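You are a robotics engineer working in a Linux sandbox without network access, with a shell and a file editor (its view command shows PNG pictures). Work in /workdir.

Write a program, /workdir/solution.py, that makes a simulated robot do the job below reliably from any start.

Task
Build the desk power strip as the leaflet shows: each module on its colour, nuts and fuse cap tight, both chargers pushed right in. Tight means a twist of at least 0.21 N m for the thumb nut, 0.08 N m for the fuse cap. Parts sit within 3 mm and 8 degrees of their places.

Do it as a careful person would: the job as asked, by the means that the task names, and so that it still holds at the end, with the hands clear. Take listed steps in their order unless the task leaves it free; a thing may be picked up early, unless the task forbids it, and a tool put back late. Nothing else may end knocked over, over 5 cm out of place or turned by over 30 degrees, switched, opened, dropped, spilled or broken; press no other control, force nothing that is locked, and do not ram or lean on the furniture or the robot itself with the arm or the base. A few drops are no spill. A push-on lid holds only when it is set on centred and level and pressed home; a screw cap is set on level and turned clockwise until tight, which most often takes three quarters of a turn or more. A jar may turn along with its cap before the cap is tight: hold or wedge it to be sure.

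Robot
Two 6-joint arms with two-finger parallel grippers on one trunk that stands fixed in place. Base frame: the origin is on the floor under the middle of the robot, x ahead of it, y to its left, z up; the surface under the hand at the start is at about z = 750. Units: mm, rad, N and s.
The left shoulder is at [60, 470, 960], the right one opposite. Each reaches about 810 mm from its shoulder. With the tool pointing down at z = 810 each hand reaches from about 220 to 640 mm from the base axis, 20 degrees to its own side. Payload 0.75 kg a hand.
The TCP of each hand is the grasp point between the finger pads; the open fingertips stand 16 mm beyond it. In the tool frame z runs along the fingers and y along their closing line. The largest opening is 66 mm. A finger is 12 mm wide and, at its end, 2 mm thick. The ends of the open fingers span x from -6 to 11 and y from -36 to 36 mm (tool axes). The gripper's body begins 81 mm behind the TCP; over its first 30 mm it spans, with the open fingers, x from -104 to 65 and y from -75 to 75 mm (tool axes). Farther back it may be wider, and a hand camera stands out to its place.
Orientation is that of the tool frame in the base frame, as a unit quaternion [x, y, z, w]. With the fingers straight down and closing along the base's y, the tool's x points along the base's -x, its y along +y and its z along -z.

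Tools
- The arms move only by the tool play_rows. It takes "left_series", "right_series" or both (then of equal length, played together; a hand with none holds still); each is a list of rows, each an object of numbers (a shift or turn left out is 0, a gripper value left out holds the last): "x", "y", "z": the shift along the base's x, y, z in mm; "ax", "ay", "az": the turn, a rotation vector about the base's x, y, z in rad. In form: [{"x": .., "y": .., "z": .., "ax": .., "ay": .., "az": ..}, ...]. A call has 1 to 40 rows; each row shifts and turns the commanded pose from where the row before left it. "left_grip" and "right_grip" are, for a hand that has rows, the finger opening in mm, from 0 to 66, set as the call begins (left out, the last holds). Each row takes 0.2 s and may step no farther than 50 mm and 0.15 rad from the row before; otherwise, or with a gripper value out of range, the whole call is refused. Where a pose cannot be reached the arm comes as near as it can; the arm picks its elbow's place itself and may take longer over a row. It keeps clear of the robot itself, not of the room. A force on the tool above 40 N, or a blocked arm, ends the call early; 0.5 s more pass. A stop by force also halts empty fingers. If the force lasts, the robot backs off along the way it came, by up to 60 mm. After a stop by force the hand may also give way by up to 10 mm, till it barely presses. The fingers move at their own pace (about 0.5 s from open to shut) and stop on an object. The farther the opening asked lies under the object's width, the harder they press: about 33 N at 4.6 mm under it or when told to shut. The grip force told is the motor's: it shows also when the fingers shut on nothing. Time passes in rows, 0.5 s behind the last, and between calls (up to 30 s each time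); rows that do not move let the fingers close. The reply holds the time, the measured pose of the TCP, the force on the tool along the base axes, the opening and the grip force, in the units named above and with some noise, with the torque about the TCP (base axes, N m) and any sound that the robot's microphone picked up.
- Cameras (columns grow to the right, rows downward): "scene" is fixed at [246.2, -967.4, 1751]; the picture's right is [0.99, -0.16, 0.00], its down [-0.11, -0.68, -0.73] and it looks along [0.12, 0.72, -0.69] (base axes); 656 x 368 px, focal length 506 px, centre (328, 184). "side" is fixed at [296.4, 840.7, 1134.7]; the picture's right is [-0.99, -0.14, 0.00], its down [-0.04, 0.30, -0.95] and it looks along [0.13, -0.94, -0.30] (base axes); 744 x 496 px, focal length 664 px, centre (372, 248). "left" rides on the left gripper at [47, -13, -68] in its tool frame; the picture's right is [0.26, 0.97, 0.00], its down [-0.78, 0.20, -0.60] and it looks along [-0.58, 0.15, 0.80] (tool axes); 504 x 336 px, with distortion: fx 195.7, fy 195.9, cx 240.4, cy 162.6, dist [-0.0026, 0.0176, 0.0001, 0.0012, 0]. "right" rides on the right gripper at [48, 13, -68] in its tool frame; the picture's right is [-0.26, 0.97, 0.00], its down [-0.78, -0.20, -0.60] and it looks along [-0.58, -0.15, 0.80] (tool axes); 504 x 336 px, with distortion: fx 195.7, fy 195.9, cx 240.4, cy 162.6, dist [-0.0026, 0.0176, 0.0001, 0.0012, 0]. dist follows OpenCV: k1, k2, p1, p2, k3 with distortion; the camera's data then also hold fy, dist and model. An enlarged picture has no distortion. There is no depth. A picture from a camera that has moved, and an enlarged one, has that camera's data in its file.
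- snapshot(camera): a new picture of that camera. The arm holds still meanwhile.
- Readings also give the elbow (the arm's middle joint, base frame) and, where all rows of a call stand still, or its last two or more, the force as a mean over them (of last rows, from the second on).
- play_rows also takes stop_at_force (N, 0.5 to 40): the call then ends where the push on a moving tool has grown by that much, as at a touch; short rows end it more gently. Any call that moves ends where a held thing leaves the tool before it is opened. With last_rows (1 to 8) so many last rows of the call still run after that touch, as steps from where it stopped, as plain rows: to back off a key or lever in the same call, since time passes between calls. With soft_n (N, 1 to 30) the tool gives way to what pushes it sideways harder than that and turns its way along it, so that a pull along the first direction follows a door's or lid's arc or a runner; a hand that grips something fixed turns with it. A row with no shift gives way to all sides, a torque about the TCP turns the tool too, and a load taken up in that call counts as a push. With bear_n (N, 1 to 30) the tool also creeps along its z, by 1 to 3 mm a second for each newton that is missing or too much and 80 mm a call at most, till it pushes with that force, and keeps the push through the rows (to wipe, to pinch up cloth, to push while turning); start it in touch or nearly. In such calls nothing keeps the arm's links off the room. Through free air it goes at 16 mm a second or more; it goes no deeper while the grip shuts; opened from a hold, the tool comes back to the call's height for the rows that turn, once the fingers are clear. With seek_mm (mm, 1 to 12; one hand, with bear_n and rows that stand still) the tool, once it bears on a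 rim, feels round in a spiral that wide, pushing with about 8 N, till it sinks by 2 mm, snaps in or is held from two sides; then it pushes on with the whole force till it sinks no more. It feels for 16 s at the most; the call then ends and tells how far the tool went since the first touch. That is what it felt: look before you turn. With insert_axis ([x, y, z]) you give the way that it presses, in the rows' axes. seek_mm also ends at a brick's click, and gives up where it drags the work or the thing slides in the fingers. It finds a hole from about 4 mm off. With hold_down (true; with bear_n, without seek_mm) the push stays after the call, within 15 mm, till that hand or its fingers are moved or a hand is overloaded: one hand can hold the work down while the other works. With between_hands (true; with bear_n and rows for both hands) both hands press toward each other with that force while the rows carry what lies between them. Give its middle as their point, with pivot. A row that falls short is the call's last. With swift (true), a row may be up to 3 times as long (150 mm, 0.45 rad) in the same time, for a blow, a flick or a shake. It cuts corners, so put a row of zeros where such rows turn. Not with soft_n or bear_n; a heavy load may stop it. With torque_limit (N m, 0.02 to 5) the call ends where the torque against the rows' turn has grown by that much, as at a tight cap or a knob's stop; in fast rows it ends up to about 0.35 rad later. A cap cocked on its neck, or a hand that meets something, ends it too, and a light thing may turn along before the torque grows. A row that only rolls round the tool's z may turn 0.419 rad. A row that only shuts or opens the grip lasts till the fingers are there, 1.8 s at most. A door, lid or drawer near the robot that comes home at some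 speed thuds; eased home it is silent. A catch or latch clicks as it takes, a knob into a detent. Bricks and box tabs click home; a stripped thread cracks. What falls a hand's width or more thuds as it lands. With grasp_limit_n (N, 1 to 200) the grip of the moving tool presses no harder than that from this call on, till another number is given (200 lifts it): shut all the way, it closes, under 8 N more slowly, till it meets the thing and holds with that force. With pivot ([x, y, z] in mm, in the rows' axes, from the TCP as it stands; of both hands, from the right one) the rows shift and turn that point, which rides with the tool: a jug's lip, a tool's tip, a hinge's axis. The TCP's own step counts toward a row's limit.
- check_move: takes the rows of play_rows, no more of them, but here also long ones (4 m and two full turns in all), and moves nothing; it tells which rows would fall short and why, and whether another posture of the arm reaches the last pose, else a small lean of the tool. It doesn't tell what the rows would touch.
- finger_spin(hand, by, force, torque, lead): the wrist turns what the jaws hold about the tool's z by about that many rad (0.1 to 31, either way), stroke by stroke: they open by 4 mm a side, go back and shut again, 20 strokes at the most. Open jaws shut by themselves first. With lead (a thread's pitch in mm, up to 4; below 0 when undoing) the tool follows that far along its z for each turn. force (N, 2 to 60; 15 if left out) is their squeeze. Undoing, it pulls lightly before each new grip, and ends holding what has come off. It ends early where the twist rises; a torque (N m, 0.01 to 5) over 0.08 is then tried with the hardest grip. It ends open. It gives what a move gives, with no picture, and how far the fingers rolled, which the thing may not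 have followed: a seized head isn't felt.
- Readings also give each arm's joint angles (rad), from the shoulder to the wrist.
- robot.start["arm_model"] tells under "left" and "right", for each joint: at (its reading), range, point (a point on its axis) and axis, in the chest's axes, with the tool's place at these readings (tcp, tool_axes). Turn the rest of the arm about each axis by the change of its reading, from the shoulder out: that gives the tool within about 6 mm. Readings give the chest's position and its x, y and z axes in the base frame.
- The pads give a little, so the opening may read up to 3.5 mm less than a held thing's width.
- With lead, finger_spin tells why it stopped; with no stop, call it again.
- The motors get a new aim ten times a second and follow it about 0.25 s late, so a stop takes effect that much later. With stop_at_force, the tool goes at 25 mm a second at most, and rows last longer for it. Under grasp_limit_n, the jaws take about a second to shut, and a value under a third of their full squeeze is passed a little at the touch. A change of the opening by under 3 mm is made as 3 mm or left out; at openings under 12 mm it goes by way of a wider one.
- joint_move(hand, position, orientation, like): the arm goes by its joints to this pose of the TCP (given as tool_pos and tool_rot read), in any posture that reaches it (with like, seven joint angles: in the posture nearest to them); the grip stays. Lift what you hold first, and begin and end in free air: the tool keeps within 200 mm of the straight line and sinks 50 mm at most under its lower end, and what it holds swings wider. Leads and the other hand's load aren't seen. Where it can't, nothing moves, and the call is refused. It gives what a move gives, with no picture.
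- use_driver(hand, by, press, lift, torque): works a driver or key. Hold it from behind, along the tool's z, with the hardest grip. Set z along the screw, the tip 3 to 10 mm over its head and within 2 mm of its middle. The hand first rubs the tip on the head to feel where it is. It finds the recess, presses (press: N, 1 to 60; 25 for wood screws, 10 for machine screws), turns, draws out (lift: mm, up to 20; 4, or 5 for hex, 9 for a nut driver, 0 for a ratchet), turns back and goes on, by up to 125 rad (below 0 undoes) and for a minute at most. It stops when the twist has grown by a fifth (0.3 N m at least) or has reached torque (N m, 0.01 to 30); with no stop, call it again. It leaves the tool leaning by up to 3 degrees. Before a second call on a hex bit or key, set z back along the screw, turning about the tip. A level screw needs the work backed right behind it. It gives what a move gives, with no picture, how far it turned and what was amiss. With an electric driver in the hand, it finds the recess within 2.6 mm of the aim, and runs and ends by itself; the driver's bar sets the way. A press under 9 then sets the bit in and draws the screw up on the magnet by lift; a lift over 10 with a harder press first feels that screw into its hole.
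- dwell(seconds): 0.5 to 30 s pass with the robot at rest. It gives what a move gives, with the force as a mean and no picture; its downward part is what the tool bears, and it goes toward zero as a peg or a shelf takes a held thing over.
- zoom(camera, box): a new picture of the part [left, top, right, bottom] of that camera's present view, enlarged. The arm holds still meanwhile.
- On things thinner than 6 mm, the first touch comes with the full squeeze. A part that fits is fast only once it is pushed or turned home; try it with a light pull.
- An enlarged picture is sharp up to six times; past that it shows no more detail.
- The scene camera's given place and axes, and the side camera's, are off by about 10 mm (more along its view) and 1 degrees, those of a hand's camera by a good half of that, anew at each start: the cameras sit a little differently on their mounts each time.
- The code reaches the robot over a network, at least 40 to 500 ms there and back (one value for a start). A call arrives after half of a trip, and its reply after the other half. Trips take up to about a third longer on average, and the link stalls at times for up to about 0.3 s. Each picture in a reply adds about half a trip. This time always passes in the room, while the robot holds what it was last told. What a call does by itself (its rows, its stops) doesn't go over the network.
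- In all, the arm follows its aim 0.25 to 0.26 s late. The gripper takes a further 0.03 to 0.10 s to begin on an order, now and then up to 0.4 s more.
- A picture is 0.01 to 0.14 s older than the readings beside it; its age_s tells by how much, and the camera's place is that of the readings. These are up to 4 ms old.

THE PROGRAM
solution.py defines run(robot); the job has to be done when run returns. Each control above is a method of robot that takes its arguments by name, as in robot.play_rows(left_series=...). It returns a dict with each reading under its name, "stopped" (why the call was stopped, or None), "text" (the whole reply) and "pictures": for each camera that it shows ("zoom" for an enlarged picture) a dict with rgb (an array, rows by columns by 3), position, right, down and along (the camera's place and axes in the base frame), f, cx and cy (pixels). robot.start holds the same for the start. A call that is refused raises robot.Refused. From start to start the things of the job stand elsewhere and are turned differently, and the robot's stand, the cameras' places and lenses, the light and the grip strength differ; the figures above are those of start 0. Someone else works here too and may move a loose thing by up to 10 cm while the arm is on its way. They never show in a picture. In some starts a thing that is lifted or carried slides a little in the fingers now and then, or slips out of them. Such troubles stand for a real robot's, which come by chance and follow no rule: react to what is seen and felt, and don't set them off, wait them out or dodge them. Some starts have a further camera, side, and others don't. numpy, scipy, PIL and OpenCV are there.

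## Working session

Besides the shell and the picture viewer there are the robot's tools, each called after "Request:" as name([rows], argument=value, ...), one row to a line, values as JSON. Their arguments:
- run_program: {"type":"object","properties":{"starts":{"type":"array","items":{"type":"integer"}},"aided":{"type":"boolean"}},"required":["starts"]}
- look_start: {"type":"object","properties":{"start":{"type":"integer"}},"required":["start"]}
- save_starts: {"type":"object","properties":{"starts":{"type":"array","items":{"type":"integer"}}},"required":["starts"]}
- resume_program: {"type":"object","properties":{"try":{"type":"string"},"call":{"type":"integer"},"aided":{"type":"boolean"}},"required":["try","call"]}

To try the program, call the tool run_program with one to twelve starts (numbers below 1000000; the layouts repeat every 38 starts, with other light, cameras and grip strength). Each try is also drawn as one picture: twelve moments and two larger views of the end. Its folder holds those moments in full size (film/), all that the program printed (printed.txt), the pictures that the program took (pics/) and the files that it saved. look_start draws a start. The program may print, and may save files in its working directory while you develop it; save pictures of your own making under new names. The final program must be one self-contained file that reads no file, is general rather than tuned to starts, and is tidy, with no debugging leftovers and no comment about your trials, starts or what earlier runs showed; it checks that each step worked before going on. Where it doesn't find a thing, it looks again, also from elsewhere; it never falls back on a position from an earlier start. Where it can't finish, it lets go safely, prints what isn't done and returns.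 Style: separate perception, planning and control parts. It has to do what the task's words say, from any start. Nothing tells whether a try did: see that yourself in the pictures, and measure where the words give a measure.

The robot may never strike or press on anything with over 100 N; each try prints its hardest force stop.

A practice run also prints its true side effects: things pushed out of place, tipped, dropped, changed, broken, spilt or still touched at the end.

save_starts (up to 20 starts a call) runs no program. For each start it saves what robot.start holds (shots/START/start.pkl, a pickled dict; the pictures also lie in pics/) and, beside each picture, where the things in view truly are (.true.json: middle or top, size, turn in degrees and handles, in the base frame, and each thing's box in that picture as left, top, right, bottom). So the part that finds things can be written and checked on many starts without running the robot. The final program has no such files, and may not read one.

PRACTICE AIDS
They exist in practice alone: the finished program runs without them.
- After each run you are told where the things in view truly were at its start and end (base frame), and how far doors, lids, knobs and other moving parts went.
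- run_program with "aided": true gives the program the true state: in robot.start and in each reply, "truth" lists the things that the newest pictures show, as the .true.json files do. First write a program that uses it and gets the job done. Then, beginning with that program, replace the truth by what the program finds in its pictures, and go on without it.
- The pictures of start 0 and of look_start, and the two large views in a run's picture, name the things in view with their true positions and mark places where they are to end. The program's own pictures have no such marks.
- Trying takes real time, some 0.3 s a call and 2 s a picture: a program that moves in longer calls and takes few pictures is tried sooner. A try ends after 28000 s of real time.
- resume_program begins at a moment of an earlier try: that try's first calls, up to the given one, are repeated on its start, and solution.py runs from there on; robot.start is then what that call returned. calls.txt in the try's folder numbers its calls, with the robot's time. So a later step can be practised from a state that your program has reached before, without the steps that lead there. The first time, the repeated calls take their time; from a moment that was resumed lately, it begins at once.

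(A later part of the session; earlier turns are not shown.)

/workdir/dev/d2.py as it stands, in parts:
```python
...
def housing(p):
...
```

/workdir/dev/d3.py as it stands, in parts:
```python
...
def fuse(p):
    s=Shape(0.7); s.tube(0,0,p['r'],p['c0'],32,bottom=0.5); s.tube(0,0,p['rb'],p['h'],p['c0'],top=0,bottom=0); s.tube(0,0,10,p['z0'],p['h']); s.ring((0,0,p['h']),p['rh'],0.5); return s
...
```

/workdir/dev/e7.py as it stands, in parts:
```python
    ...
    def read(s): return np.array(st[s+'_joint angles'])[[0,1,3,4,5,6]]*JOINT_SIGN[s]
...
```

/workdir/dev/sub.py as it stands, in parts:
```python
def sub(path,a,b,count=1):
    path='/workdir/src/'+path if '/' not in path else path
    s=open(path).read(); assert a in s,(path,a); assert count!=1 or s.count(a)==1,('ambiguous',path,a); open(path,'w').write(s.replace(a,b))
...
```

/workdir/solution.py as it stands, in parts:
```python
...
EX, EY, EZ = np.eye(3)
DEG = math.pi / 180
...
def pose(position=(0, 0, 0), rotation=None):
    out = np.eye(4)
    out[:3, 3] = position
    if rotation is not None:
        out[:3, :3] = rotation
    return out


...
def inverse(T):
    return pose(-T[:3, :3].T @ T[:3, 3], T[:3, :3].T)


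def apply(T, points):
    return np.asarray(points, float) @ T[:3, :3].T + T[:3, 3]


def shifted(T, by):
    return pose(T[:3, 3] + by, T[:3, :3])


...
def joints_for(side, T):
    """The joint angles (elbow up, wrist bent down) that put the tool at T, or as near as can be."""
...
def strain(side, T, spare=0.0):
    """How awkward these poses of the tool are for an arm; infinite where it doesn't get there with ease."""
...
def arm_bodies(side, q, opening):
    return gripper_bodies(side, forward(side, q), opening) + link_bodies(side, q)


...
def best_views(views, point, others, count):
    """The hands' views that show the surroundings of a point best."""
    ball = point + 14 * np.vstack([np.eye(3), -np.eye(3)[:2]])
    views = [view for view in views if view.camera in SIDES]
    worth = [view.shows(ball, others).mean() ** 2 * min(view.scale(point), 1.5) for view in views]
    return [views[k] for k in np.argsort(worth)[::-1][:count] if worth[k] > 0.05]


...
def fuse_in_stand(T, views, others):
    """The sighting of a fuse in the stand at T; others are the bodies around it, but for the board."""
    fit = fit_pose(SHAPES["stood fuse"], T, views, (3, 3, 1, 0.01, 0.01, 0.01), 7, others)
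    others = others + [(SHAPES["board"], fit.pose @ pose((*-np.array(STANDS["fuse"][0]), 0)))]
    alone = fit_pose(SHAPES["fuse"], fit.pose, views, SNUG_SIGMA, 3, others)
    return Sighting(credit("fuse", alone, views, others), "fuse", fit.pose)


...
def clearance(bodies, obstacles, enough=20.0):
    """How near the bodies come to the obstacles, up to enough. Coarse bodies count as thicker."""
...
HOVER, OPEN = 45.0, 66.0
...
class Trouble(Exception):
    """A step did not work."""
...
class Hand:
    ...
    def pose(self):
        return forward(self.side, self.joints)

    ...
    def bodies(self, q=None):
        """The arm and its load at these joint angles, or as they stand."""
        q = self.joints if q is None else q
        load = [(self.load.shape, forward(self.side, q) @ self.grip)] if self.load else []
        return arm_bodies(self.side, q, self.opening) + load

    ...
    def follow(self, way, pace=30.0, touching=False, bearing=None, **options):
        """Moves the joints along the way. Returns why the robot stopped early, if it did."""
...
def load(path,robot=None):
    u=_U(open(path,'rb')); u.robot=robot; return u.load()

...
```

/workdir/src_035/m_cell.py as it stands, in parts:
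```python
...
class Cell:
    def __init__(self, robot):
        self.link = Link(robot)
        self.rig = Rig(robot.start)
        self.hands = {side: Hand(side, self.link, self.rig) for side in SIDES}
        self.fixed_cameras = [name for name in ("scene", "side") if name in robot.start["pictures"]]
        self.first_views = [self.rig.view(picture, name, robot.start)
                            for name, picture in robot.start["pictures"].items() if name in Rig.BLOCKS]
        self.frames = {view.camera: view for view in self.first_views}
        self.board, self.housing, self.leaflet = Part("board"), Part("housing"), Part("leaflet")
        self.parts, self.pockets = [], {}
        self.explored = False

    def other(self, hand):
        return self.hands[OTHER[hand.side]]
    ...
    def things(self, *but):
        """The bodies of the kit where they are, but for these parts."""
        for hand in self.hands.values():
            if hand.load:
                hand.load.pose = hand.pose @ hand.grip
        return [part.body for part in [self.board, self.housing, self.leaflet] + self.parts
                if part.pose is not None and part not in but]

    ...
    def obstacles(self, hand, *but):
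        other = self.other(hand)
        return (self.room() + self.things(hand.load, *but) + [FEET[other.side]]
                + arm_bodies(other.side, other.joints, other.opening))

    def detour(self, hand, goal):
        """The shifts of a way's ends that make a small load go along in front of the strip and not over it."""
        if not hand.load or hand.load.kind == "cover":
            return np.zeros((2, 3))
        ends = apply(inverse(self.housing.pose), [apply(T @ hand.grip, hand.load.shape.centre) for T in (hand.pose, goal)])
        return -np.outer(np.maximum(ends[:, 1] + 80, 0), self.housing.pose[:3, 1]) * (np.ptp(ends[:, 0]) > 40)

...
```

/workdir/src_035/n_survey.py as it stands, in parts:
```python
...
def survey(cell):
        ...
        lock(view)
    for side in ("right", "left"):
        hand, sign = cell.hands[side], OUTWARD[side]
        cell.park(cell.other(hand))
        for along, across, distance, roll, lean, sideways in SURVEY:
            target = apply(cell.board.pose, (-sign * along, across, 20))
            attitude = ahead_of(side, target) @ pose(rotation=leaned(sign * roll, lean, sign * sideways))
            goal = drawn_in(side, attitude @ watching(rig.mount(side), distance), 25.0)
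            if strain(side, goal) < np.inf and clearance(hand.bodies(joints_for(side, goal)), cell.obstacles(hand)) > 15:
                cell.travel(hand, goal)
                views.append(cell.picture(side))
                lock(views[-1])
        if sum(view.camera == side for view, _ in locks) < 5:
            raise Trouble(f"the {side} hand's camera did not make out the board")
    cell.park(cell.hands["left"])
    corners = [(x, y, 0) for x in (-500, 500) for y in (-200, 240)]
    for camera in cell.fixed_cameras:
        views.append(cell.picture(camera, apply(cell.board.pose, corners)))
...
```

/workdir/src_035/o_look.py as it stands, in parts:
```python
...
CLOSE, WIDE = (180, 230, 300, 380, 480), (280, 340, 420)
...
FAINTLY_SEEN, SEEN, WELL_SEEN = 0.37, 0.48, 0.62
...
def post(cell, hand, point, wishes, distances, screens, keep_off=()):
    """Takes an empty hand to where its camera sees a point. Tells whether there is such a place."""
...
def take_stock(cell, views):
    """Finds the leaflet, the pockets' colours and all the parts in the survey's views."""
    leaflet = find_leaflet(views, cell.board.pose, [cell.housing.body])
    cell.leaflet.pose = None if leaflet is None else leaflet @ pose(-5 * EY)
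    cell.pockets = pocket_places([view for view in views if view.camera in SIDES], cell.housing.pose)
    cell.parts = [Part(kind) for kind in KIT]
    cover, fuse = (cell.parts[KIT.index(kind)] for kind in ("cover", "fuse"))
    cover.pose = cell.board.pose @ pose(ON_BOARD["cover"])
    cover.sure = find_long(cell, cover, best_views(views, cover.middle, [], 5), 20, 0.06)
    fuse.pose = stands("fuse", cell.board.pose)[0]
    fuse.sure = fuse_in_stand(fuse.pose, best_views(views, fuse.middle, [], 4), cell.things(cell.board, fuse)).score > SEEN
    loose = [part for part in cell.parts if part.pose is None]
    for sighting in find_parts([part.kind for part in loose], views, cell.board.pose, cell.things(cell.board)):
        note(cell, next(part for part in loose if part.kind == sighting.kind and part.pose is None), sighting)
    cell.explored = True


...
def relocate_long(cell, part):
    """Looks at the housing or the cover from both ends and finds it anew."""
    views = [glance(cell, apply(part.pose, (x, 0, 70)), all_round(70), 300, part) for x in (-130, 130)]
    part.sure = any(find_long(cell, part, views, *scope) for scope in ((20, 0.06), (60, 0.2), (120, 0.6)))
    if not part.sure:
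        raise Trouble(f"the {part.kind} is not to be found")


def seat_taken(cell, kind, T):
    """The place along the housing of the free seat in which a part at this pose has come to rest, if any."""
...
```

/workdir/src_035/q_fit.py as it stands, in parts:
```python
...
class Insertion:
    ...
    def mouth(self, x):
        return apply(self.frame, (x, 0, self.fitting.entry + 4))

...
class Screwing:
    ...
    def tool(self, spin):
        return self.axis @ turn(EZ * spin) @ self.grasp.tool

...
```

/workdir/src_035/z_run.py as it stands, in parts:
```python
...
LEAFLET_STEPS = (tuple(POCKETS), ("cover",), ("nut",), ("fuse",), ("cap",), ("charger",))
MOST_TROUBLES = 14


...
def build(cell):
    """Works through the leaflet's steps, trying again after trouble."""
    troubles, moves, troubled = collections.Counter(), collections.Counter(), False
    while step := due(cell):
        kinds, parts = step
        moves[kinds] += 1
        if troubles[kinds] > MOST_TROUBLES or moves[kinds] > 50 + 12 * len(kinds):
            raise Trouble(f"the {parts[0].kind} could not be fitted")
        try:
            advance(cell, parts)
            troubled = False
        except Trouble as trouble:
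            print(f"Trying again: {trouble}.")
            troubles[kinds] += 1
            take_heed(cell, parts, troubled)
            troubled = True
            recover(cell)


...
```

```bash
cd /workdir; cat src/q_fit.py; awk 'length>120 {print FILENAME": "FNR": "length}' src/*.py
```

```text
# ======================================================================================
# Fitting: putting a part into its seat, and screwing it tight.
# ======================================================================================

class Insertion:
    """Takes a hand's load down into its seat. For a close fit the other hand watches from the side."""

    def __init__(self, cell, hand, step):
        self.cell, self.hand, self.part, self.spare = cell, hand, hand.load, step.spare
        self.fitting = FITTINGS[self.part.kind]
        self.frame = cell.housing.pose
        self.x = min(cell.free_seats(self.part.kind), key=lambda x: norm(apply(self.frame, x * EX) - step.pose[:3, 3]))
        hand.grip = hand.grip @ inverse(step.pose) @ self.goal(self.fitting.left)
        self.long = self.part.kind == "cover"
        self.near = inverse(hand.grip)[0, 3] if self.long else self.x
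        self.far = -math.copysign(STUD_X, self.near) if self.long else self.x
        self.witness = None

    def goal(self, height):
        return self.frame @ pose((self.x, 0, height))

    def place(self):
        """How far the part is off its seat's axis, and its height; the cover's at its worse end."""
        ends = np.outer((-STUD_X, STUD_X) if self.long else (0,), EX)
        offs = apply(inverse(self.goal(0)) @ self.hand.pose @ self.hand.grip, ends) - ends
        return np.linalg.norm(offs[:, :2], axis=1).max(), offs[:, 2].max()

    def go(self, height, pace=6.0):
        touching = height < self.fitting.entry
        if self.hand.glide(self.goal(height) @ inverse(self.hand.grip), pace, touching=touching) and not touching:
            raise Trouble(f"the {self.part.kind} met something over its seat")

    def mouth(self, x):
        return apply(self.frame, (x, 0, self.fitting.entry + 4))

    def post_witness(self):
        cell, hand, other = self.cell, self.hand, self.cell.other(self.hand)
        tools = [self.goal(height) @ inverse(hand.grip) for height in (self.fitting.entry, self.fitting.left + HOVER)]
        down, up = (arm_bodies(hand.side, joints_for(hand.side, tool), OPEN) for tool in tools)
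        wishes = [unit(self.frame[:3, 0] * np.sign(self.far) + 0.7 * EZ)] if self.long else all_round(28)
        if post(cell, other, self.mouth(self.far) + 4 * EZ, wishes, CLOSE, cell.things(self.part) + down[:3], down + up):
            self.witness = other

    def look(self):
        """Fits the strip and the load to new pictures, so that the one is known against the other."""
        cell, hand, mate = self.cell, self.hand, self.fitting.mate
        above = max(0.0, self.place()[1] - self.fitting.entry) / 2 * EZ
        beside = self.witness and cell.picture(self.witness.side, around(self.mouth(self.far) + above, 48))
        own = cell.picture(hand.side, around(self.mouth(self.near) + above, 110 if self.long else 58))
        self.frame, views = sight_strip(cell, own, self.near, None if self.long else mate), [own]
        if self.frame is None:
            cell.housing.sure = False
            raise Trouble("the housing is not where it was")
        cell.move_housing(self.frame)
        frame = sight_strip(cell, beside, self.far, mate, axes=beside.pose[:3, :3]) if beside else None
        if frame is not None:
            beside.move(self.frame @ inverse(frame))
            views.append(beside)
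        sight_load(cell, hand, views)

    def line_up(self):
        """Comes down step by step till the part stands just over its seat."""
        for height in self.fitting.entry + np.array([16, 9, 4]):
            self.look()
            if self.place()[0] > 5:
                self.go(max(self.place()[1], height))
            if self.place()[1] > height + 2.5:
                self.go(height)

    def entered(self):
        off, height = self.place()
        return (off < 7 or self.long) and height < self.fitting.entry - 3.5

    def rub_in(self):
        """Slides the cover to and fro on the tips of the studs, so that these find their holes."""
        beats = np.arange(1, 39) * math.tau / 39
        shifts = 3.0 * np.sin(beats / 2)[:, None] ** 0.5 * np.c_[np.cos(2 * beats), np.sin(2 * beats), 0 * beats]
        self.hand.sway(self.mouth(-self.far), shifts, np.outer(0.022 * np.sin(3 * beats), EZ))
        self.go(self.fitting.entry - 8, 3.0)

    def feel_in(self, force):
        self.hand.press(4, force, seek_mm=3.5)

    def plug_in(self):
        """Pushes a charger in, ever harder, till it snaps home."""
        for force in (9, 15, 22):
            self.feel_in(force)
            if "snap" in self.cell.link.heard or not self.entered():
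                break
        if self.entered():
            self.hand.press(6, force + 3)
        return "snap" in self.cell.link.heard

    def enter(self):
        """Lowers the part into its seat, feeling for the way if need be. Tells whether it is down."""
        fitting, self.cell.link.heard = self.fitting, ""
        for depth in (2, 8):
            self.go(fitting.entry - depth, 3.0)
        if self.part.kind == "charger":
            return self.plug_in()
        for _ in range(2 * self.long):
            if not self.entered():
                self.rub_in()
        if not self.entered() and not self.long:
            self.feel_in(5)
        if not self.entered():
            return False
        self.go(fitting.left - (0 if self.long else 2.5), 4.0)
        self.look()
        if self.place()[1] > fitting.left + 3.5 and not self.long:
            self.feel_in(5)
        return self.place()[1] < fitting.left + (8 if self.long else 3.5)

    def run(self):
        cell, hand, part, fitting = self.cell, self.hand, self.part, self.fitting
        cell.travel(hand, self.goal(fitting.left + HOVER) @ inverse(hand.grip))
        if fitting.mate:
            self.post_witness()
        for _ in range(3):
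            self.line_up()
            if self.enter():
                break
            hand.rise(fitting.entry + 24 - self.place()[1])
        else:
            raise Trouble(f"the {part.kind} does not go into its seat")
        let_go(hand, self.spare)
        cell.settle(part, self.x, fitting.left)
        off = sight_fitted(cell, cell.picture(hand.side, around(self.mouth(self.near), 110 if self.long else 55)), part)
        part.sure = off is not None and abs(off[2]) < 3


# Where in their slack the joints are to stand while a part is screwed down: the shoulder bears on it a little.
SINKING = np.array([0, 0.6, 0, 0, 0, 0])


class Screwing:
    """Turns a part that sits on its thread till it is tight, while the other hand holds the strip down."""

    def __init__(self, cell, part):
        self.cell, self.part, self.thread = cell, part, THREADS[part.kind]
        self.stroke = best_stroke(part, cell.room() + cell.things(part))
        if self.stroke is None:
            raise Trouble(f"no hand can turn the {part.kind}")
        self.hand, self.grasp = cell.hands[self.stroke.side], self.stroke.grasp
        self.axis, self.twists, self.holder = part.pose, None, None

    def tool(self, spin):
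        return self.axis @ turn(EZ * spin) @ self.grasp.tool

    def spin(self):
        """How far round the hand stands."""
        middle = (self.stroke.first + self.stroke.last) / 2
        return middle + wrap(yaw_of(inverse(self.axis) @ self.hand.pose @ inverse(self.grasp.tool)) - middle)

    def sweep(self, end, pitch=0.0, **options):
        """Turns the hand about the part's axis to this spin, sinking with the thread."""
        start = self.spin()
        spins = np.linspace(start, end, math.ceil(abs(end - start) / 0.1) + 2)[1:]
        way = [joints_for(self.hand.side, shifted(self.tool(spin), EZ * (spin - start) * pitch / math.tau)) for spin in spins]
        stopped = self.hand.follow(way, touching=pitch > 0, **options)
        self.sink((start - self.spin()) * pitch / math.tau)
        return stopped

    def sink(self, by):
        by = min(by, self.part.seat[2] - FITTINGS[self.part.kind].rest)
        self.part.seat = self.part.seat - by * EZ
        self.axis = shifted(self.axis, -by * EZ)

    def hold_down(self):
        cell, holder = self.cell, self.cell.other(self.hand)
        swept = [body for spin in np.linspace(self.stroke.first, self.stroke.last, 9) for lift in (0, HOVER)
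                 for body in arm_bodies(self.hand.side, joints_for(self.hand.side, shifted(self.tool(spin), lift * EZ)), OPEN)]
        bars = [x for x in (-112, -56, 0, 56, 112) if abs(x - self.part.seat[0]) > 240]
        points = [apply(cell.housing.pose, (x, 0, HOUSING_TOP + COVER_THICKNESS)) for x in bars]
        goal = pressing_pose(holder.side, points, cell.room() + cell.things() + swept)
        if goal is None:
            cell.park(holder)
            return
        cell.park(self.hand)
        holder.set_opening(0)
        cell.travel(holder, shifted(goal, 30 * EZ))
        for height in (12, 3):
            holder.glide(shifted(goal, height * EZ), 8)
        self.holder = holder
        holder.press(6, 9, hold_down=True)

    def look(self):
        """Finds the part's axis anew."""
        cell, part = self.cell, self.part
        view = cell.picture(self.hand.side, around(apply(self.axis, part.shape.centre), 55))
        off = sight_fitted(cell, view, part, 3.0)
        if off is None:
            part.sure = False
            raise Trouble(f"the {part.kind} is not to be seen on its thread")
        self.axis = cell.housing.pose @ pose(part.seat + off * (1, 1, 0.4))

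    def twist(self):
        tool_z = self.hand.pose[:3, 2]
        return float(self.hand.reading("wrist_torque") @ tool_z / tool_z[2])

    def cinch(self):
        """Turns on in small steps and notes the twist after each, till the part is tight or runs freely,
        or the pads begin to roll off it."""
        gripped = apply(self.hand.pose, AXIAL_PAD)
        while self.spin() > self.stroke.last + 0.1 and not self.is_tight():
            self.sweep(self.spin() - 0.13, self.thread.pitch)
            if norm(apply(self.hand.pose, AXIAL_PAD) - gripped) > 4.5 or not self.hand.pinches(self.grasp.width):
                return
            self.twists.append(self.twist())
            if len(self.twists) > 4 and max(self.twists[-4:]) < 0.55 * self.thread.tight + 0.02:
                self.twists = None
                return

    def is_tight(self):
        """Tight is a steady twist at the aim, or one well over the task's at which the pads keep slipping."""
        twists, (_, tight, aim) = self.twists or [0.0], self.thread
        return (min(twists[-2:]) > aim and len(twists) > 1 or twists[-1] > aim + 0.25
                or len(twists) > 20 and np.percentile(twists[-16:], 80) > tight + 0.07)

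    def grip(self, spin):
        """Takes hold of the part, first opening wider if a finger has caught on it. Renews a hold that has lapsed."""
        if self.holder and self.holder.reading("ft_force")[2] < 4:
            self.holder.press(4, 9, hold_down=True)
        self.hand.arrive(self.tool(spin), 2.5)
        if norm(difference(self.hand.pose, self.tool(spin))[:3]) > 5:
            self.hand.set_opening(self.grasp.width + 2.2 * STROKE_SPARE)
            self.hand.arrive(self.tool(spin), 2.5)
        if not self.hand.shut_on(self.grasp.width):
            raise Trouble(f"the fingers missed the {self.part.kind}")

    def release(self):
        self.hand.follow([self.hand.joints], touching=True)
        self.hand.set_opening(self.grasp.width + STROKE_SPARE)

    def turn_once(self):
        """One stroke from the grip to the release: a quick one, or a careful one once the part has come snug."""
        self.grip(self.stroke.first)
        if self.twists is not None:
            self.cinch()
        elif (self.sweep(self.stroke.last, self.thread.pitch, bearing=SINKING, torque_limit=0.1)
              or self.twist() > 0.75 * self.thread.aim):
            self.twists = []
        turned = self.stroke.first - self.spin()
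        self.release()
        return max(turned, 1.0)

    def back_off(self):
        """One stroke the other way, so that a jammed part can find its thread again."""
        self.sweep(self.stroke.last)
        self.grip(self.stroke.last)
        self.sweep(self.stroke.first, self.thread.pitch)
        self.release()

    def check(self):
        """Looks from the side whether the tight part has come right down."""
        part, rest = self.part, FITTINGS[self.part.kind].rest
        off = sight_from_side(self.cell, part, 22, 3.0)
        if off is None:
            self.cell.unseat(part)
            raise Trouble(f"the {part.kind} is not on its thread")
        part.jammed = part.seat[2] + off[2] > rest + 2.2
        part.tight = not part.jammed
        self.cell.settle(part, part.seat[0], rest if part.tight else part.seat[2] + off[2])
        if part.jammed:
            raise Trouble(f"the {part.kind} is stuck short of its seat")

    def run(self):
        cell, hand, part, stroke = self.cell, self.hand, self.part, self.stroke
        self.hold_down()
        hand.set_opening(self.grasp.width + STROKE_SPARE)
        cell.travel(hand, drawn_in(hand.side, shifted(self.tool(stroke.first), HOVER * EZ), 2.0))
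        self.look()
        hand.glide(shifted(self.tool(stroke.first), 12 * EZ), 10)
        if part.jammed:
            self.back_off()
        turned = looked = self.turn_once()
        while not self.is_tight():
            if turned > 14 * math.tau:
                raise Trouble(f"the {part.kind} does not come tight")
            self.sweep(stroke.first)
            if turned > looked + 14:
                self.look()
                looked = turned
            turned += self.turn_once()
        hand.rise()
        cell.other(hand).rise()
        self.check()
src/j_stance.py: 78: 126
src/m_cell.py: 95: 123
src/n_survey.py: 36: 121
src/o_look.py: 64: 123
src/q_fit.py: 43: 121
src/q_fit.py: 161: 126
src/q_fit.py: 174: 127
```

```bash
cd /workdir; ls runs | tail -24; for d in runs/*034* runs/*035*; do if [ -d $d ]; then for f in $(find $d -name printed.txt); do echo "== $f"; grep -v "^ " $f | grep -E "Trying|Giving|While|Not done|built" | cut -c1-140 | uniq -c; done; fi; done
```

```text
033_start52
033_start54
033_start78
033_start81
034_start118
034_start120
034_start123
034_start124
034_start129
034_start135
034_start136
034_start138
034_start139
034_start140
034_start142
034_start144
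035_start114
035_start121
035_start125
035_start128
035_start141
035_start146
035_start147
035_start148
== runs/034_start118/printed.txt
      1 The power strip is built.
== runs/034_start120/printed.txt
      1 The power strip is built.
== runs/034_start123/printed.txt
      1 The power strip is built.
== runs/034_start124/printed.txt
      1 The power strip is built.
== runs/034_start129/printed.txt
      1 The power strip is built.
== runs/034_start135/printed.txt
      1 The power strip is built.
== runs/034_start136/printed.txt
      1 Trying again: the network module is not where it was.
      1 The power strip is built.
== runs/034_start138/printed.txt
      2 Trying again: the cap is not to be found.
      1 Trying again: the cap's open end is not to be made out.
      1 The power strip is built.
== runs/034_start139/printed.txt
      1 The power strip is built.
== runs/034_start140/printed.txt
      2 Trying again: the charger does not go into its seat.
      1 The power strip is built.
== runs/034_start142/printed.txt
      1 Trying again: the network module is not where it was.
      1 Trying again: the nut has left the left hand.
      1 The power strip is built.
== runs/034_start144/printed.txt
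      1 Trying again: the socket module is not where it was.
      1 The power strip is built.
== runs/035_start114/printed.txt
      1 Trying again: the fuse module has left the left hand.
      1 Trying again: the socket module is not where it was.
      1 Trying again: the network module has left the right hand.
      1 Trying again: the cap has left the left hand.
      1 The power strip is built.
== runs/035_start121/printed.txt
      1 Trying again: the fuse module is not where it was.
      1 Trying again: the fuse module has left the left hand.
      1 Trying again: the nut has left the right hand.
      1 Trying again: the cap has left the left hand.
      1 Trying again: the charger has left the right hand.
      1 The power strip is built.
== runs/035_start125/printed.txt
      1 Trying again: the cover has left the right hand.
      1 Trying again: the fingers missed the nut.
      1 Trying again: the nut is not to be seen on its thread.
      1 Trying again: the nut does not sit right.
      1 Trying again: the cap has left the left hand.
      2 Trying again: the charger has left the right hand.
      1 The power strip is built.
== runs/035_start128/printed.txt
      1 Trying again: the fuse module has left the left hand.
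      1 Trying again: the socket module has left the left hand.
      1 Trying again: the cap has left the left hand.
      1 Trying again: the charger does not go into its seat.
      1 Trying again: the charger has left the right hand.
      1 The power strip is built.
== runs/035_start141/printed.txt
      1 Trying again: the socket module has left the right hand.
      1 Trying again: the network module has left the right hand.
      1 Trying again: the nut has left the left hand.
      1 Trying again: the cap has left the left hand.
      1 Trying again: the cap is not to be found.
      1 Trying again: the fuse does not sit right.
      2 Trying again: the fuse is not to be found.
      4 Trying again: the cap is not to be found.
      1 The power strip is built.
== runs/035_start146/printed.txt
      1 The power strip is built.
== runs/035_start147/printed.txt
      1 Trying again: the socket module has left the right hand.
      1 Trying again: the fuse has left the left hand.
      1 The power strip is built.
== runs/035_start148/printed.txt
      1 Trying again: the nut has left the right hand.
      1 Trying again: the cap has left the left hand.
      1 The power strip is built.
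```

```bash
cd /workdir; cat src/a_geom.py | head -60; cat src/k_hand.py; sed -n 70,82p src/j_stance.py
```

```text
import collections
import copy
import functools
import itertools
import math

import cv2
import numpy as np
from scipy.optimize import linear_sum_assignment
from scipy.sparse.csgraph import dijkstra
from scipy.spatial import ConvexHull
from scipy.spatial.transform import Rotation

cv2.setNumThreads(1)

# ======================================================================================
# Geometry. Lengths are in mm, angles in rad, poses are 4 x 4 matrices.
# ======================================================================================

EX, EY, EZ = np.eye(3)
DEG = math.pi / 180


def unit(v):
    v = np.asarray(v, float)
    return v / np.maximum(np.linalg.norm(v, axis=-1, keepdims=True), 1e-12)


def norm(v):
    return float(np.linalg.norm(v))


def cross(a, b):
    return a[..., [1, 2, 0]] * b[..., [2, 0, 1]] - a[..., [2, 0, 1]] * b[..., [1, 2, 0]]


def wrap(angle):
    return (angle + math.pi) % (2 * math.pi) - math.pi


def rot(vector):
    return cv2.Rodrigues(np.array(vector, float))[0]


def about_y(angle):
    c, s = math.cos(angle), math.sin(angle)
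    return np.array([[c, 0, s], [0, 1, 0], [-s, 0, c]])


def about_z(angle):
    c, s = math.cos(angle), math.sin(angle)
    return np.array([[c, -s, 0], [s, c, 0], [0, 0, 1]])


def rotvec(matrix):
    return Rotation.from_matrix(matrix[:3, :3]).as_rotvec()


def angle_between(a, b):
    return math.acos(np.clip(unit(a) @ unit(b), -1, 1))


# ======================================================================================
# Control: one arm, moved by its true pose.
# ======================================================================================

class Trouble(Exception):
    """A step did not work."""


class Link:
    """The robot and its latest readings."""

    def __init__(self, robot):
        self.robot = robot
        self.readings, self.heard = dict(robot.start), ""

    def call(self, name, **arguments):
        try:
            reply = getattr(self.robot, name)(**arguments)
        except self.robot.Refused as refusal:
            raise Trouble(f"{name} was refused: {refusal}") from refusal
        self.readings.update((key, value) for key, value in reply.items() if key != "pictures")
        self.heard += reply["text"].partition("heard:")[2].partition("\n")[0]
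        return reply


def steps_through(poses):
    return [difference(b, a) for a, b in zip(poses, poses[1:])]


class Hand:
    """An arm. Its soft joints rest off their aim by a sag, give or take the slack of their friction.

    The aim tells where in their slack the joints stand; the command is the sum of the rows played.
    """

    SAG = np.array([0.0, -2.25, -3.0, -9.0, -4.0, 0.0]) * 1e-3
    SLACK = np.array([1.8, 1.8, 6.8, 1.8, 2.6, 3.2]) * 1e-3
    LOADED_SLACK = np.array([0.0, 1.6, 0.0, 3.0, 1.0, 0.0]) * 1e-3

    def __init__(self, side, link, rig):
        self.side, self.link, self.rig = side, link, rig
        self.load, self.grip, self.width = None, None, None
        self.aim = self.command = self.resting_aim()

    def reading(self, name):
        return self.link.readings[f"{self.side}_{name}"]

    @property
    def read_joints(self):
        return joints_for(self.side, tool_reading(self.link.readings, self.side))

    @read_joints.setter
    def read_joints(self, q):
        T = forward(self.side, q)
        self.link.readings[self.side + "_tool_pos"] = T[:3, 3]
        self.link.readings[self.side + "_tool_rot"] = Rotation.from_matrix(T[:3, :3]).as_quat()

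    @property
    def joints(self):
        return self.read_joints + self.rig.zeros(self.side)

    @property
    def pose(self):
        return forward(self.side, self.joints)

    @property
    def opening(self):
        return self.reading("opening")

    def bodies(self, q=None):
        """The arm and its load at these joint angles, or as they stand."""
        q = self.joints if q is None else q
        load = [(self.load.shape, forward(self.side, q) @ self.grip)] if self.load else []
        return arm_bodies(self.side, q, self.opening) + load

    def looseness(self, q):
        """The sag and the slack of the joints at these angles."""
        torques = weight_torques(self.side, q)
        return self.SAG * torques, self.SLACK + self.LOADED_SLACK * np.abs(torques)

    def resting_aim(self):
        return self.read_joints + self.looseness(self.joints)[0]

    def steps(self, way, pace, bearing):
        """The steps of the command that take the joints along the way, each pulled through its slack."""
        last = self.joints
        if bearing is None:
            bearing = np.clip((self.aim - self.resting_aim()) / self.looseness(last)[1], -1, 1)
        aims = [self.aim]
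        for q in way:
            bearing, last = np.clip(bearing + (q - last) / 0.003, -1, 1), q
            sag, slack = self.looseness(q)
            aims.append(q - self.rig.zeros(self.side) + sag + bearing * slack)
        commands = np.array(aims) + self.command - self.aim
        commands[1:, 2] = np.maximum(commands[1:, 2], ELBOW_BEND + 0.15)
        steps = np.array(steps_through([forward(self.side, command) for command in commands]))
        lengths = np.maximum(np.linalg.norm(steps[:, :3], axis=1) / pace, np.linalg.norm(steps[:, 3:], axis=1) / 0.12)
        marks = np.r_[0, np.cumsum(lengths + 1e-9)]
        count = math.ceil(marks[-1])
        shares = np.arange(1, count + 1) / count
        if count > 3:
            count = math.ceil(1.2 * count)
            shares = np.interp(np.arange(1, count + 1) / count, (0, 0.15, 0.85, 1), (0, 0.08, 0.92, 1))
        commands = np.array([np.interp(np.r_[0, shares] * marks[-1], marks, column) for column in commands.T]).T
        return steps_through([forward(self.side, command) for command in commands])

    def play(self, steps, **options):
        """One call of the robot. Returns why it stopped early, if it did; raises Trouble where the load has gone."""
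        rows = [dict(zip(("x", "y", "z", "ax", "ay", "az"), map(float, step))) for step in steps]
        reply = self.link.call("play_rows", **{self.side + "_series": rows}, **options)
        stopped, goal = reply["stopped"], functools.reduce(nudged, steps, forward(self.side, self.command))
        if "bear_n" in options:
            self.aim = self.command = joints_for(self.side, pose(self.reading("tool_pos"), goal[:3, :3]))
        elif stopped or "out of reach" in reply["text"]:
            self.aim = self.command = self.resting_aim()
        else:
            command = joints_for(self.side, goal)
            self.aim, self.command = self.aim + command - self.command, command
        if self.load and ("left the tool" in (stopped or "") or not self.pinches(self.width)):
            part = self.give_up_load()
            part.sure, part.fallen = False, True
            raise Trouble(f"the {part.kind} has left the {self.side} hand")
        return stopped

    def follow(self, way, pace=30.0, touching=False, bearing=None, **options):
        """Moves the joints along the way. Returns why the robot stopped early, if it did."""
        start, steps = self.joints, self.steps(way, pace, bearing)
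        for first in range(0, len(steps), 40):
            if stopped := self.play(steps[first:first + 40], **options):
                return stopped
        if not touching:
            self.correct_aim(way[-1] - (way[-2] if len(way) > 1 else start), way[-1] - start)
        return None

    def correct_aim(self, last_step, whole_way):
        """In free air, a joint that was driven far rests at the end of its slack, and any within it."""
        middle, slack = self.resting_aim(), self.looseness(self.joints)[1]
        driven = (np.abs(last_step) > 0.006) & (last_step * whole_way > 0)
        self.aim = np.where(driven, middle + np.sign(last_step) * slack,
                            np.clip(self.aim, middle - slack, middle + slack))
        if np.abs(whole_way[:3]).max() > 0.25:
            self.command = self.command + 0.08 * (self.aim - self.command)

    def glide(self, goal, pace=15.0, **options):
        """Moves the tool straight to the goal."""
        return self.follow([joints_for(self.side, T) for T in between(self.pose, goal)], pace, **options)

    def arrive(self, goal, within):
        """Glides to the goal, and once more if the tool comes to rest too far from it."""
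        for _ in range(3):
            stopped = self.glide(goal, 6)
            if stopped or norm(difference(goal, self.pose)[:3]) < within:
                break
        return stopped

    def rise(self, by=HOVER):
        """Lifts the tool by so much, with a second go if it sticks."""
        goal = drawn_in(self.side, shifted(self.pose, by * EZ), 2.0)
        self.glide(goal)
        if goal[2, 3] - self.pose[2, 3] > 8:
            self.glide(goal)

    def lowest(self):
        """The height of the lowest point of the hand and its load."""
        return min(apply(T, shape.skin)[:, 2].min() for shape, T in self.bodies())

    def stand(self, rows, **options):
        self.play(np.zeros((rows, 6)), **options)

    def press(self, rows, force, **options):
        """Lets the robot press the tool straight down."""
        self.stand(rows, bear_n=force, insert_axis=[0, 0, -1], **options)

    def sway(self, point, shifts, turns):
        """Takes the command through these shifts and turns about a point, and back to where it was."""
        start = forward(self.side, self.command)
        pivot = point - self.pose[:3, 3] + start[:3, 3]
        poses = [shifted(swung(start, pivot, turned), shift) for shift, turned in zip(shifts, turns)]
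        self.play(steps_through([start, *poses, start]))

    def set_opening(self, opening, rows=2):
        self.stand(rows, **{self.side + "_grip": float(np.clip(opening, 0, OPEN))})

    def pinches(self, width):
        return width - 4.5 < self.opening < width + 2.0

    def shut_on(self, width):
        """Shuts the jaws and tells whether they hold something of that width."""
        self.set_opening(0, 3)
        if self.opening > width + 2.0 or self.reading("grip_force") < 10:
            self.stand(3)
        return self.pinches(width)

    def take_load(self, part, width):
        self.load, self.grip, self.width = part, inverse(self.pose) @ part.pose, width

    def give_up_load(self):
        part, self.load = self.load, None
        part.pose = self.pose @ self.grip
        return part
                    best = count * weight, Stroke(side, grasp, -(first + 0.5) * step, -(first + 0.5 + count) * step)
    return best[1]


def pressing_pose(side, points, obstacles):
    """The pose in which a shut hand best presses down on one of the points, or None."""
    tools = np.concatenate([ahead_of(side, point) @ ATTITUDES for point in points]) @ pose(-FINGERTIP)
    lean = np.arccos(np.clip(-tools[:, 2, 2], -1, 1))
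    costs = np.where(lean < 40 * DEG, 6 * lean ** 2 + strain(side, tools, 8) + strain(side, pose(HOVER * EZ) @ tools), np.inf)
    for k in np.argsort(costs)[:min(150, np.isfinite(costs).sum())]:
        if clearance(arm_bodies(side, joints_for(side, shifted(tools[k], 8 * EZ)), 0.0), obstacles, 6.0) > 4:
            return tools[k]
    return None
```

```bash
cd /workdir; ls runs/035_start141; tail -30 runs/035_start141/printed.txt | cut -c1-200; wc -l runs/035_start141/calls.txt; tail -3 runs/035_start141/calls.txt | cut -c1-200; cat dev/job.py | head -80
```

```text
c1064.pkl
c1074.pkl
c1079.pkl
c111.pkl
c1201.pkl
c122.pkl
c127.pkl
c132.pkl
c1335.pkl
c144.pkl
c1497.pkl
c153.pkl
c165.pkl
c1673.pkl
c181.pkl
c1852.pkl
c194.pkl
c202.pkl
c2026.pkl
c2030.pkl
c2041.pkl
c2049.pkl
c2061.pkl
c2077.pkl
c2097.pkl
c2111.pkl
c214.pkl
c229.pkl
c241.pkl
c249.pkl
c261.pkl
c266.pkl
c279.pkl
c290.pkl
c305.pkl
c316.pkl
c331.pkl
c342.pkl
c363.pkl
c376.pkl
c396.pkl
c43.pkl
c493.pkl
c504.pkl
c512.pkl
c526.pkl
c531.pkl
c536.pkl
c548.pkl
c55.pkl
c569.pkl
c794.pkl
c806.pkl
c827.pkl
c83.pkl
c837.pkl
c848.pkl
c864.pkl
c868.pkl
c95.pkl
calls.txt
dev.txt
film
film.png
log.pkl
o
pics
printed.txt
solution.py
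Trying again: the socket module has left the right hand.
Trying again: the network module has left the right hand.
Trying again: the nut has left the left hand.
Trying again: the cap has left the left hand.
Trying again: the cap is not to be found.
Trying again: the fuse does not sit right.
Trying again: the fuse is not to be found.
Trying again: the fuse is not to be found.
SKIP the fuse could not be fitted
Trying again: the cap is not to be found.
Trying again: the cap is not to be found.
Trying again: the cap is not to be found.
Trying again: the cap is not to be found.
SKIP the cap could not be fitted
The power strip is built.
calls 2134 cpu 3812
2134 runs/035_start141/calls.txt
2132 7993.0 s play_rows
2133 7998.0 s play_rows
2134 8002.1 s play_rows


# ---- logging and checkpoints round the real job
D57=np.array((1,1,1,57.3,57.3,57.3)); G=globals(); SPY=[None]
def N(): return SPY[0].n if SPY[0] else 0
def name_of(shape): return next((k for k,v in SHAPES.items() if v is shape),'strip')
def shot(view,shape,T,others,tag):
    im=(255*(view.rgb[...,::-1]/255.)**0.6).astype(np.uint8).copy()
    for p in view.project(visible_edges(view,shape,T,others)[0]):
        if abs(p).max()<5000: cv2.circle(im,tuple(np.round(p*4).astype(int)),2,(255,0,255),-1,cv2.LINE_AA,2)
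    os.makedirs('o',exist_ok=True); cv2.imwrite(f'o/{view.n:04d}_{tag}.jpg',im)
def wrap_fn(owner,name,after=None,before=None):
    f=G[name] if owner is None else getattr(owner,name)
    def g(*a,**k):
        if before: before(*a,**k)
        r=f(*a,**k)
        if after: after(r,*a,**k)
        return r
    if owner is None: G[name]=g
    else: setattr(owner,name,g)
View.n=0
def _pic(v,*a,**k): v.n=N()
wrap_fn(Cell,'picture',_pic)
def _track(f,shape,T,views,sigma,spread,sweep,others=(),centre=None,axes=None,**k):
    c=pose(shape.centre if centre is None else centre); who=sys._getframe(2).f_code.co_name
    log(N(),' ',who,name_of(shape),'+'.join(v.camera[0] for v in views),'d',(difference(f.pose@c,T@c)*D57).round(1),'sup %.2f'%f.support,f.count)
    for v in views[:2]: shot(v,shape,f.pose,others,name_of(shape).replace(' ','')+('' if v is views[0] else '2'))
wrap_fn(None,'track',_track)
def _fit(f,shape,T,views,sigma,reach,others=(),centre=None,*a,**k):
    who=sys._getframe(2).f_code.co_name
    if who in('sight_strip','sight_fitted'):
        c=pose(shape.centre if centre is None else centre)
        log(N(),' ',who,name_of(shape),views[0].camera[0],'d',(difference(f.pose@c,T@c)*D57).round(1)[:3],'sup %.2f'%f.support,f.count); shot(views[0],shape,f.pose,others,'m'+name_of(shape).replace(' ',''))
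wrap_fn(None,'fit_pose',_fit)
def _ident(s,kind,point,views,board,others,seats=(),lyings=None):
    if lyings: return
    usual=sys._getframe(2).f_code.co_name=='close_look'
    if s.pose is not None:
        log(N(),'  inspect' if usual else '  cand',kind,'score %.2f'%s.score,apply(inverse(board),apply(s.pose,SHAPES[kind].centre)).round(0),'tilt %.0f'%(tilt_of(s.pose)/DEG))
        for v in views*usual: shot(v,SHAPES[kind],s.pose,others,'i')
wrap_fn(None,'identify',_ident)
wrap_fn(None,'find_parts',lambda r,kinds,views,board,o:log(N(),'  found',len(r),'of',len(kinds),[(s.kind,round(float(s.score),2),apply(inverse(board),apply(s.pose,SHAPES[s.kind].centre)).astype(int).tolist(),int(tilt_of(s.pose)/DEG)) for s in r]))
wrap_fn(None,'hollowness',lambda r,*a:r is not None and log(N(),'  hollow %.2f'%r))
wrap_fn(None,'pocket_places',lambda r,*a:log('pockets',r==POCKETS))
def _plan(r,cell,part,spare):
    log(N(),'PLAN',part.kind,MARGINS.index(spare),apply(inverse(cell.board.pose),part.middle).astype(int),r and ' '.join('%s:%s%.0f/w%.0f'%(s.action,s.side[0],180-tilt_of(s.pose@s.grasp.tool)/DEG,s.grasp.width) for s in r))
wrap_fn(None,'plan_for',_plan)
def _rows(r,link,name,**k):
    if r['stopped'] or 'heard' in r['text']: log(N(),'  STOP',(r['stopped'] or '')[:110],[l for l in r['text'].split('\n') if 'heard' in l])
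wrap_fn(Link,'call',_rows)
wrap_fn(Hand,'arrive',lambda r,h,g,w:sys._getframe(2).f_code.co_name!='turn_once' and w<5 and log(N(),'  arrive',(difference(h.pose,g)*D57).round(1)))
wrap_fn(Hand,'shut_on',lambda r,h,w:(not r or sys._getframe(2).f_code.co_name!='turn_once') and log(N(),'  shut',h.side,w,h.opening,h.reading('grip_force')))
def _go(r,s,height,*a):
    T=inverse(s.goal(0))@s.hand.pose@s.hand.grip
    log(N(),'  go %.1f'%height,'at',T[:3,3].round(1),(rotvec(T)*57.3).round(1),'off %.1f'%s.place()[0],'Fz',s.hand.reading('ft_force')[2])
wrap_fn(Insertion,'go',_go)
wrap_fn(Insertion,'plug_in',lambda r,s:(_go(r,s,-2),log(N(),'  plugged',r)))
wrap_fn(Insertion,'rub_in',before=lambda s:log(N(),'  RUB'))
wrap_fn(Insertion,'feel_in',lambda r,s,f:_go(r,s,-1))
wrap_fn(Insertion,'look',lambda r,s:_go(r,s,0))
wrap_fn(Insertion,'post_witness',lambda r,s:log(N(),'  witness',s.witness and (apply(s.witness.pose,s.cell.rig.mount(s.witness.side)[:3,3])-s.mouth(s.far)).round(0)))
wrap_fn(Screwing,'run',before=lambda s:log(N(),'SCREW',s.part.kind,s.stroke.side,'lean %.0f'%(180-tilt_of(s.grasp.tool)/DEG),'%.1f rad'%(s.stroke.first-s.stroke.last)))
wrap_fn(Screwing,'hold_down',lambda r,s:log(N(),'  hold',apply(inverse(s.cell.housing.pose),apply(s.cell.other(s.hand).pose,FINGERTIP)).round(1),'lean %.0f'%(180-tilt_of(s.cell.other(s.hand).pose)/DEG),s.cell.other(s.hand).reading('ft_force')))
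wrap_fn(Screwing,'sweep',lambda r,s,end,pitch=0,**k:k and log(N(),'  turned %.2f'%(s.stroke.first-s.spin()),'z %.1f'%s.part.seat[2],'tool off',(difference(s.hand.pose,s.tool(s.spin()))*D57).round(1),'open',s.hand.opening,'twist %.2f'%Screwing_twist(s)))
Screwing_twist=Screwing.twist; TW=[]
wrap_fn(Screwing,'twist',lambda r,s:TW.append(round(r,2)))
wrap_fn(Screwing,'cinch',lambda r,s:log(N(),'  cinch',s.is_tight(),TW,s.hand.opening,s.hand.reading('grip_force')),lambda s:TW.clear())
wrap_fn(None,'fuse_in_stand',lambda r,T,views,o:log(N(),'  stood %.2f'%r.score,difference(r.pose,T)[:3].round(1)))
wrap_fn(None,'banding',lambda r,*a:sys._getframe(3).f_code.co_name!='identify' and log(N(),'  banding %.2f'%r))
wrap_fn(None,'sight_from_side',lambda r,c,p,e,*a:log(N(),'  side',p.kind,e,r is not None and (p.seat+r).round(1)))
wrap_fn(None,'find_leaflet',lambda r,*a:log('leaflet',r is not None))
for _n in ('set_down','close_look','locate','search','relocate_long','confirm','hand_over','lay'): wrap_fn(None,_n,before=lambda *a,_n=_n:log(N(),_n.upper().replace('CLOSE_LOOK','INSPECT'),getattr(a[1],'kind','')))
_print=print
def print(*a,**k):
    if 'file' not in k: log(N(),'PRINT',*a)
    _print(*a,**k)
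def _checkpoint(cell,parts):
    cell.first_views=[]
    for v in cell.frames.values(): v.rgb=None; v.tints={}
    save('c%d'%N(),(cell,N()))
```

```bash
cd /workdir; export OMP_NUM_THREADS=1; cat > /tmp/e1.py <<'EOF'
exec(open('/workdir/dev/sub.py').read())
sub('m_cell.py','''        self.explored = False

    def other''','''        self.explored, self.vain_searches = False, 0

    def other''')
sub('o_look.py','''    if not part.sure:
        raise Trouble(f"the {part.kind} is not to be found")


def field_of''','''    cell.vain_searches = 0 if part.sure else cell.vain_searches + 1
    if not part.sure:
        raise Trouble(f"the {part.kind} is not to be found")


def field_of''')
sub('z_run.py','MOST_TROUBLES = 14\n','MOST_TROUBLES, MOST_VAIN_SEARCHES = 14, 4\n')
sub('z_run.py','''        if troubles[kinds] > MOST_TROUBLES or moves[kinds] > 50 + 12 * len(kinds):
            raise Trouble(f"the {parts[0].kind} could not be fitted")
''','''        if troubles[kinds] > MOST_TROUBLES or moves[kinds] > 50 + 12 * len(kinds):
            raise Trouble(f"the {parts[0].kind} could not be fitted")
        if cell.vain_searches >= MOST_VAIN_SEARCHES:
            raise Trouble("a part is lost")
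''')
sub('j_stance.py','''    costs = np.where(lean < 40 * DEG, 6 * lean ** 2 + strain(side, tools, 8) + strain(side, pose(HOVER * EZ) @ tools), np.inf)
''','''    strains = strain(side, tools, 8) + strain(side, pose(HOVER * EZ) @ tools)
    costs = np.where(lean < 40 * DEG, 6 * lean ** 2 + strains, np.inf)
''')
sub('m_cell.py','''        ends = apply(inverse(self.housing.pose), [apply(T @ hand.grip, hand.load.shape.centre) for T in (hand.pose, goal)])
''','''        middles = [apply(T @ hand.grip, hand.load.shape.centre) for T in (hand.pose, goal)]
        ends = apply(inverse(self.housing.pose), middles)
''')
sub('n_survey.py','''            if strain(side, goal) < np.inf and clearance(hand.bodies(joints_for(side, goal)), cell.obstacles(hand)) > 15:
''','''            reached = strain(side, goal) < np.inf
            if reached and clearance(hand.bodies(joints_for(side, goal)), cell.obstacles(hand)) > 15:
''')
sub('o_look.py','''    fuse.sure = fuse_in_stand(fuse.pose, best_views(views, fuse.middle, [], 4), cell.things(cell.board, fuse)).score > SEEN
''','''    stood = fuse_in_stand(fuse.pose, best_views(views, fuse.middle, [], 4), cell.things(cell.board, fuse))
    fuse.sure = stood.score > SEEN
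''')
sub('q_fit.py','''        if post(cell, other, self.mouth(self.far) + 4 * EZ, wishes, CLOSE, cell.things(self.part) + down[:3], down + up):
''','''        screens = cell.things(self.part) + down[:3]
        if post(cell, other, self.mouth(self.far) + 4 * EZ, wishes, CLOSE, screens, down + up):
''')
sub('q_fit.py','''        way = [joints_for(self.hand.side, shifted(self.tool(spin), EZ * (spin - start) * pitch / math.tau)) for spin in spins]
        stopped = self.hand.follow(way, touching=pitch > 0, **options)
''','''        tools = [shifted(self.tool(spin), EZ * (spin - start) * pitch / math.tau) for spin in spins]
        stopped = self.hand.follow([joints_for(self.hand.side, tool) for tool in tools], touching=pitch > 0, **options)
''')
sub('q_fit.py','''        cell, holder = self.cell, self.cell.other(self.hand)
        swept = [body for spin in np.linspace(self.stroke.first, self.stroke.last, 9) for lift in (0, HOVER)
                 for body in arm_bodies(self.hand.side, joints_for(self.hand.side, shifted(self.tool(spin), lift * EZ)), OPEN)]
''','''        cell, holder, side = self.cell, self.cell.other(self.hand), self.hand.side
        swept = [body for spin in np.linspace(self.stroke.first, self.stroke.last, 9) for lift in (0, HOVER)
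                 for body in arm_bodies(side, joints_for(side, shifted(self.tool(spin), lift * EZ)), OPEN)]
''')
EOF
python3 /tmp/e1.py; awk 'length>120 {print FILENAME": "FNR": "length}' src/*.py; python3 dev/build.py; python3 dev/lint.py | grep -v "unused local"; head -20 solution.py; grep -n "#" solution.py | grep -v "# ====" | cut -c1-170
```

```text
long lines 0 of 3026
import collections
import copy
import functools
import itertools
import math

import cv2
import numpy as np
from scipy.optimize import linear_sum_assignment
from scipy.sparse.csgraph import dijkstra
from scipy.spatial import ConvexHull
from scipy.spatial.transform import Rotation

cv2.setNumThreads(1)

# ======================================================================================
# Geometry. Lengths are in mm, angles in rad, poses are 4 x 4 matrices.
# ======================================================================================

EX, EY, EZ = np.eye(3)
17:# Geometry. Lengths are in mm, angles in rad, poses are 4 x 4 matrices.
129:# Shapes: the convex solids that a thing is made of, and the edges that a camera sees.
285:# The arms' kinematics.
368:# The kit and the robot as shapes. A part's frame has its origin under its middle.
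387:# How a part goes in: what it goes on or into, and the heights in the housing at which it
388:# begins to enter, at which the hand lets go of it, and at which it ends.
397:# A thread's pitch, the twist that the task asks for, and the twist to aim at, in N m.
401:# The rotations in which a part lies still, and those in which it is mostly found.
643:# Perception: pictures, and poses fitted to the edges in them.
672:    jitter = 1.2e-3  # the angle by which the camera's aim may be off
929:# Perception: what the readings of the arms and the cameras are off by.
1089:# Perception: finding the loose parts by their colours and their edges.
1166:# How a part may lie: as it mostly does, flat on any of its sides, or leaning on something.
1454:# Planning: the things in the room, and free ways between them.
1481:# In the board's frame: the table, the room left to the leaflet and to what stands beside it,
1482:# and the room in which the loose parts lie.
1545:# Planning: grasps, and the way of a part through the hands to its seat.
1548:# A grasp is the tool's pose in the part's frame, the part's width between the pads, and a cost if it is poor.
1654:# What to do next: "pick", "lay", "pass" or "seat"; by which hand (for "pass", the taker) and with
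1655:# which grasp; the part's pose meanwhile; and how much wider than the part the jaws may open.
1658:# The margins of a plan, the widest first: the jaws' spare opening, the room left round the
1659:# fingers, the reach kept in hand, and the greatest lean of the tool.
1758:# Planning: where a hand stands to look, to turn a screw part, and to hold the strip down.
1805:# A hand's grasp on a screw part, and the spins of that grasp at which a stroke begins and ends.
1841:# Control: one arm, moved by its true pose.
2043:# The work cell: both hands, the cameras, and what is known of the room.
2176:# The survey: look at the board from many sides and learn what the readings are off by.
2179:# Where to look (along the board toward the hand's own end, across it), from how far,
2180:# and the tool's roll, lean and sideways lean in degrees.
2230:# Looking: the hands carry their cameras about to keep what is known of the kit up to date.
2503:# Handling: picking a part up, laying it down, and passing it to the other hand.
2605:# Fitting: putting a part into its seat, and screwing it tight.
2736:# Where in their slack the joints are to stand while a part is screwed down: the shoulder bears on it a little.
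2895:# The job.
```

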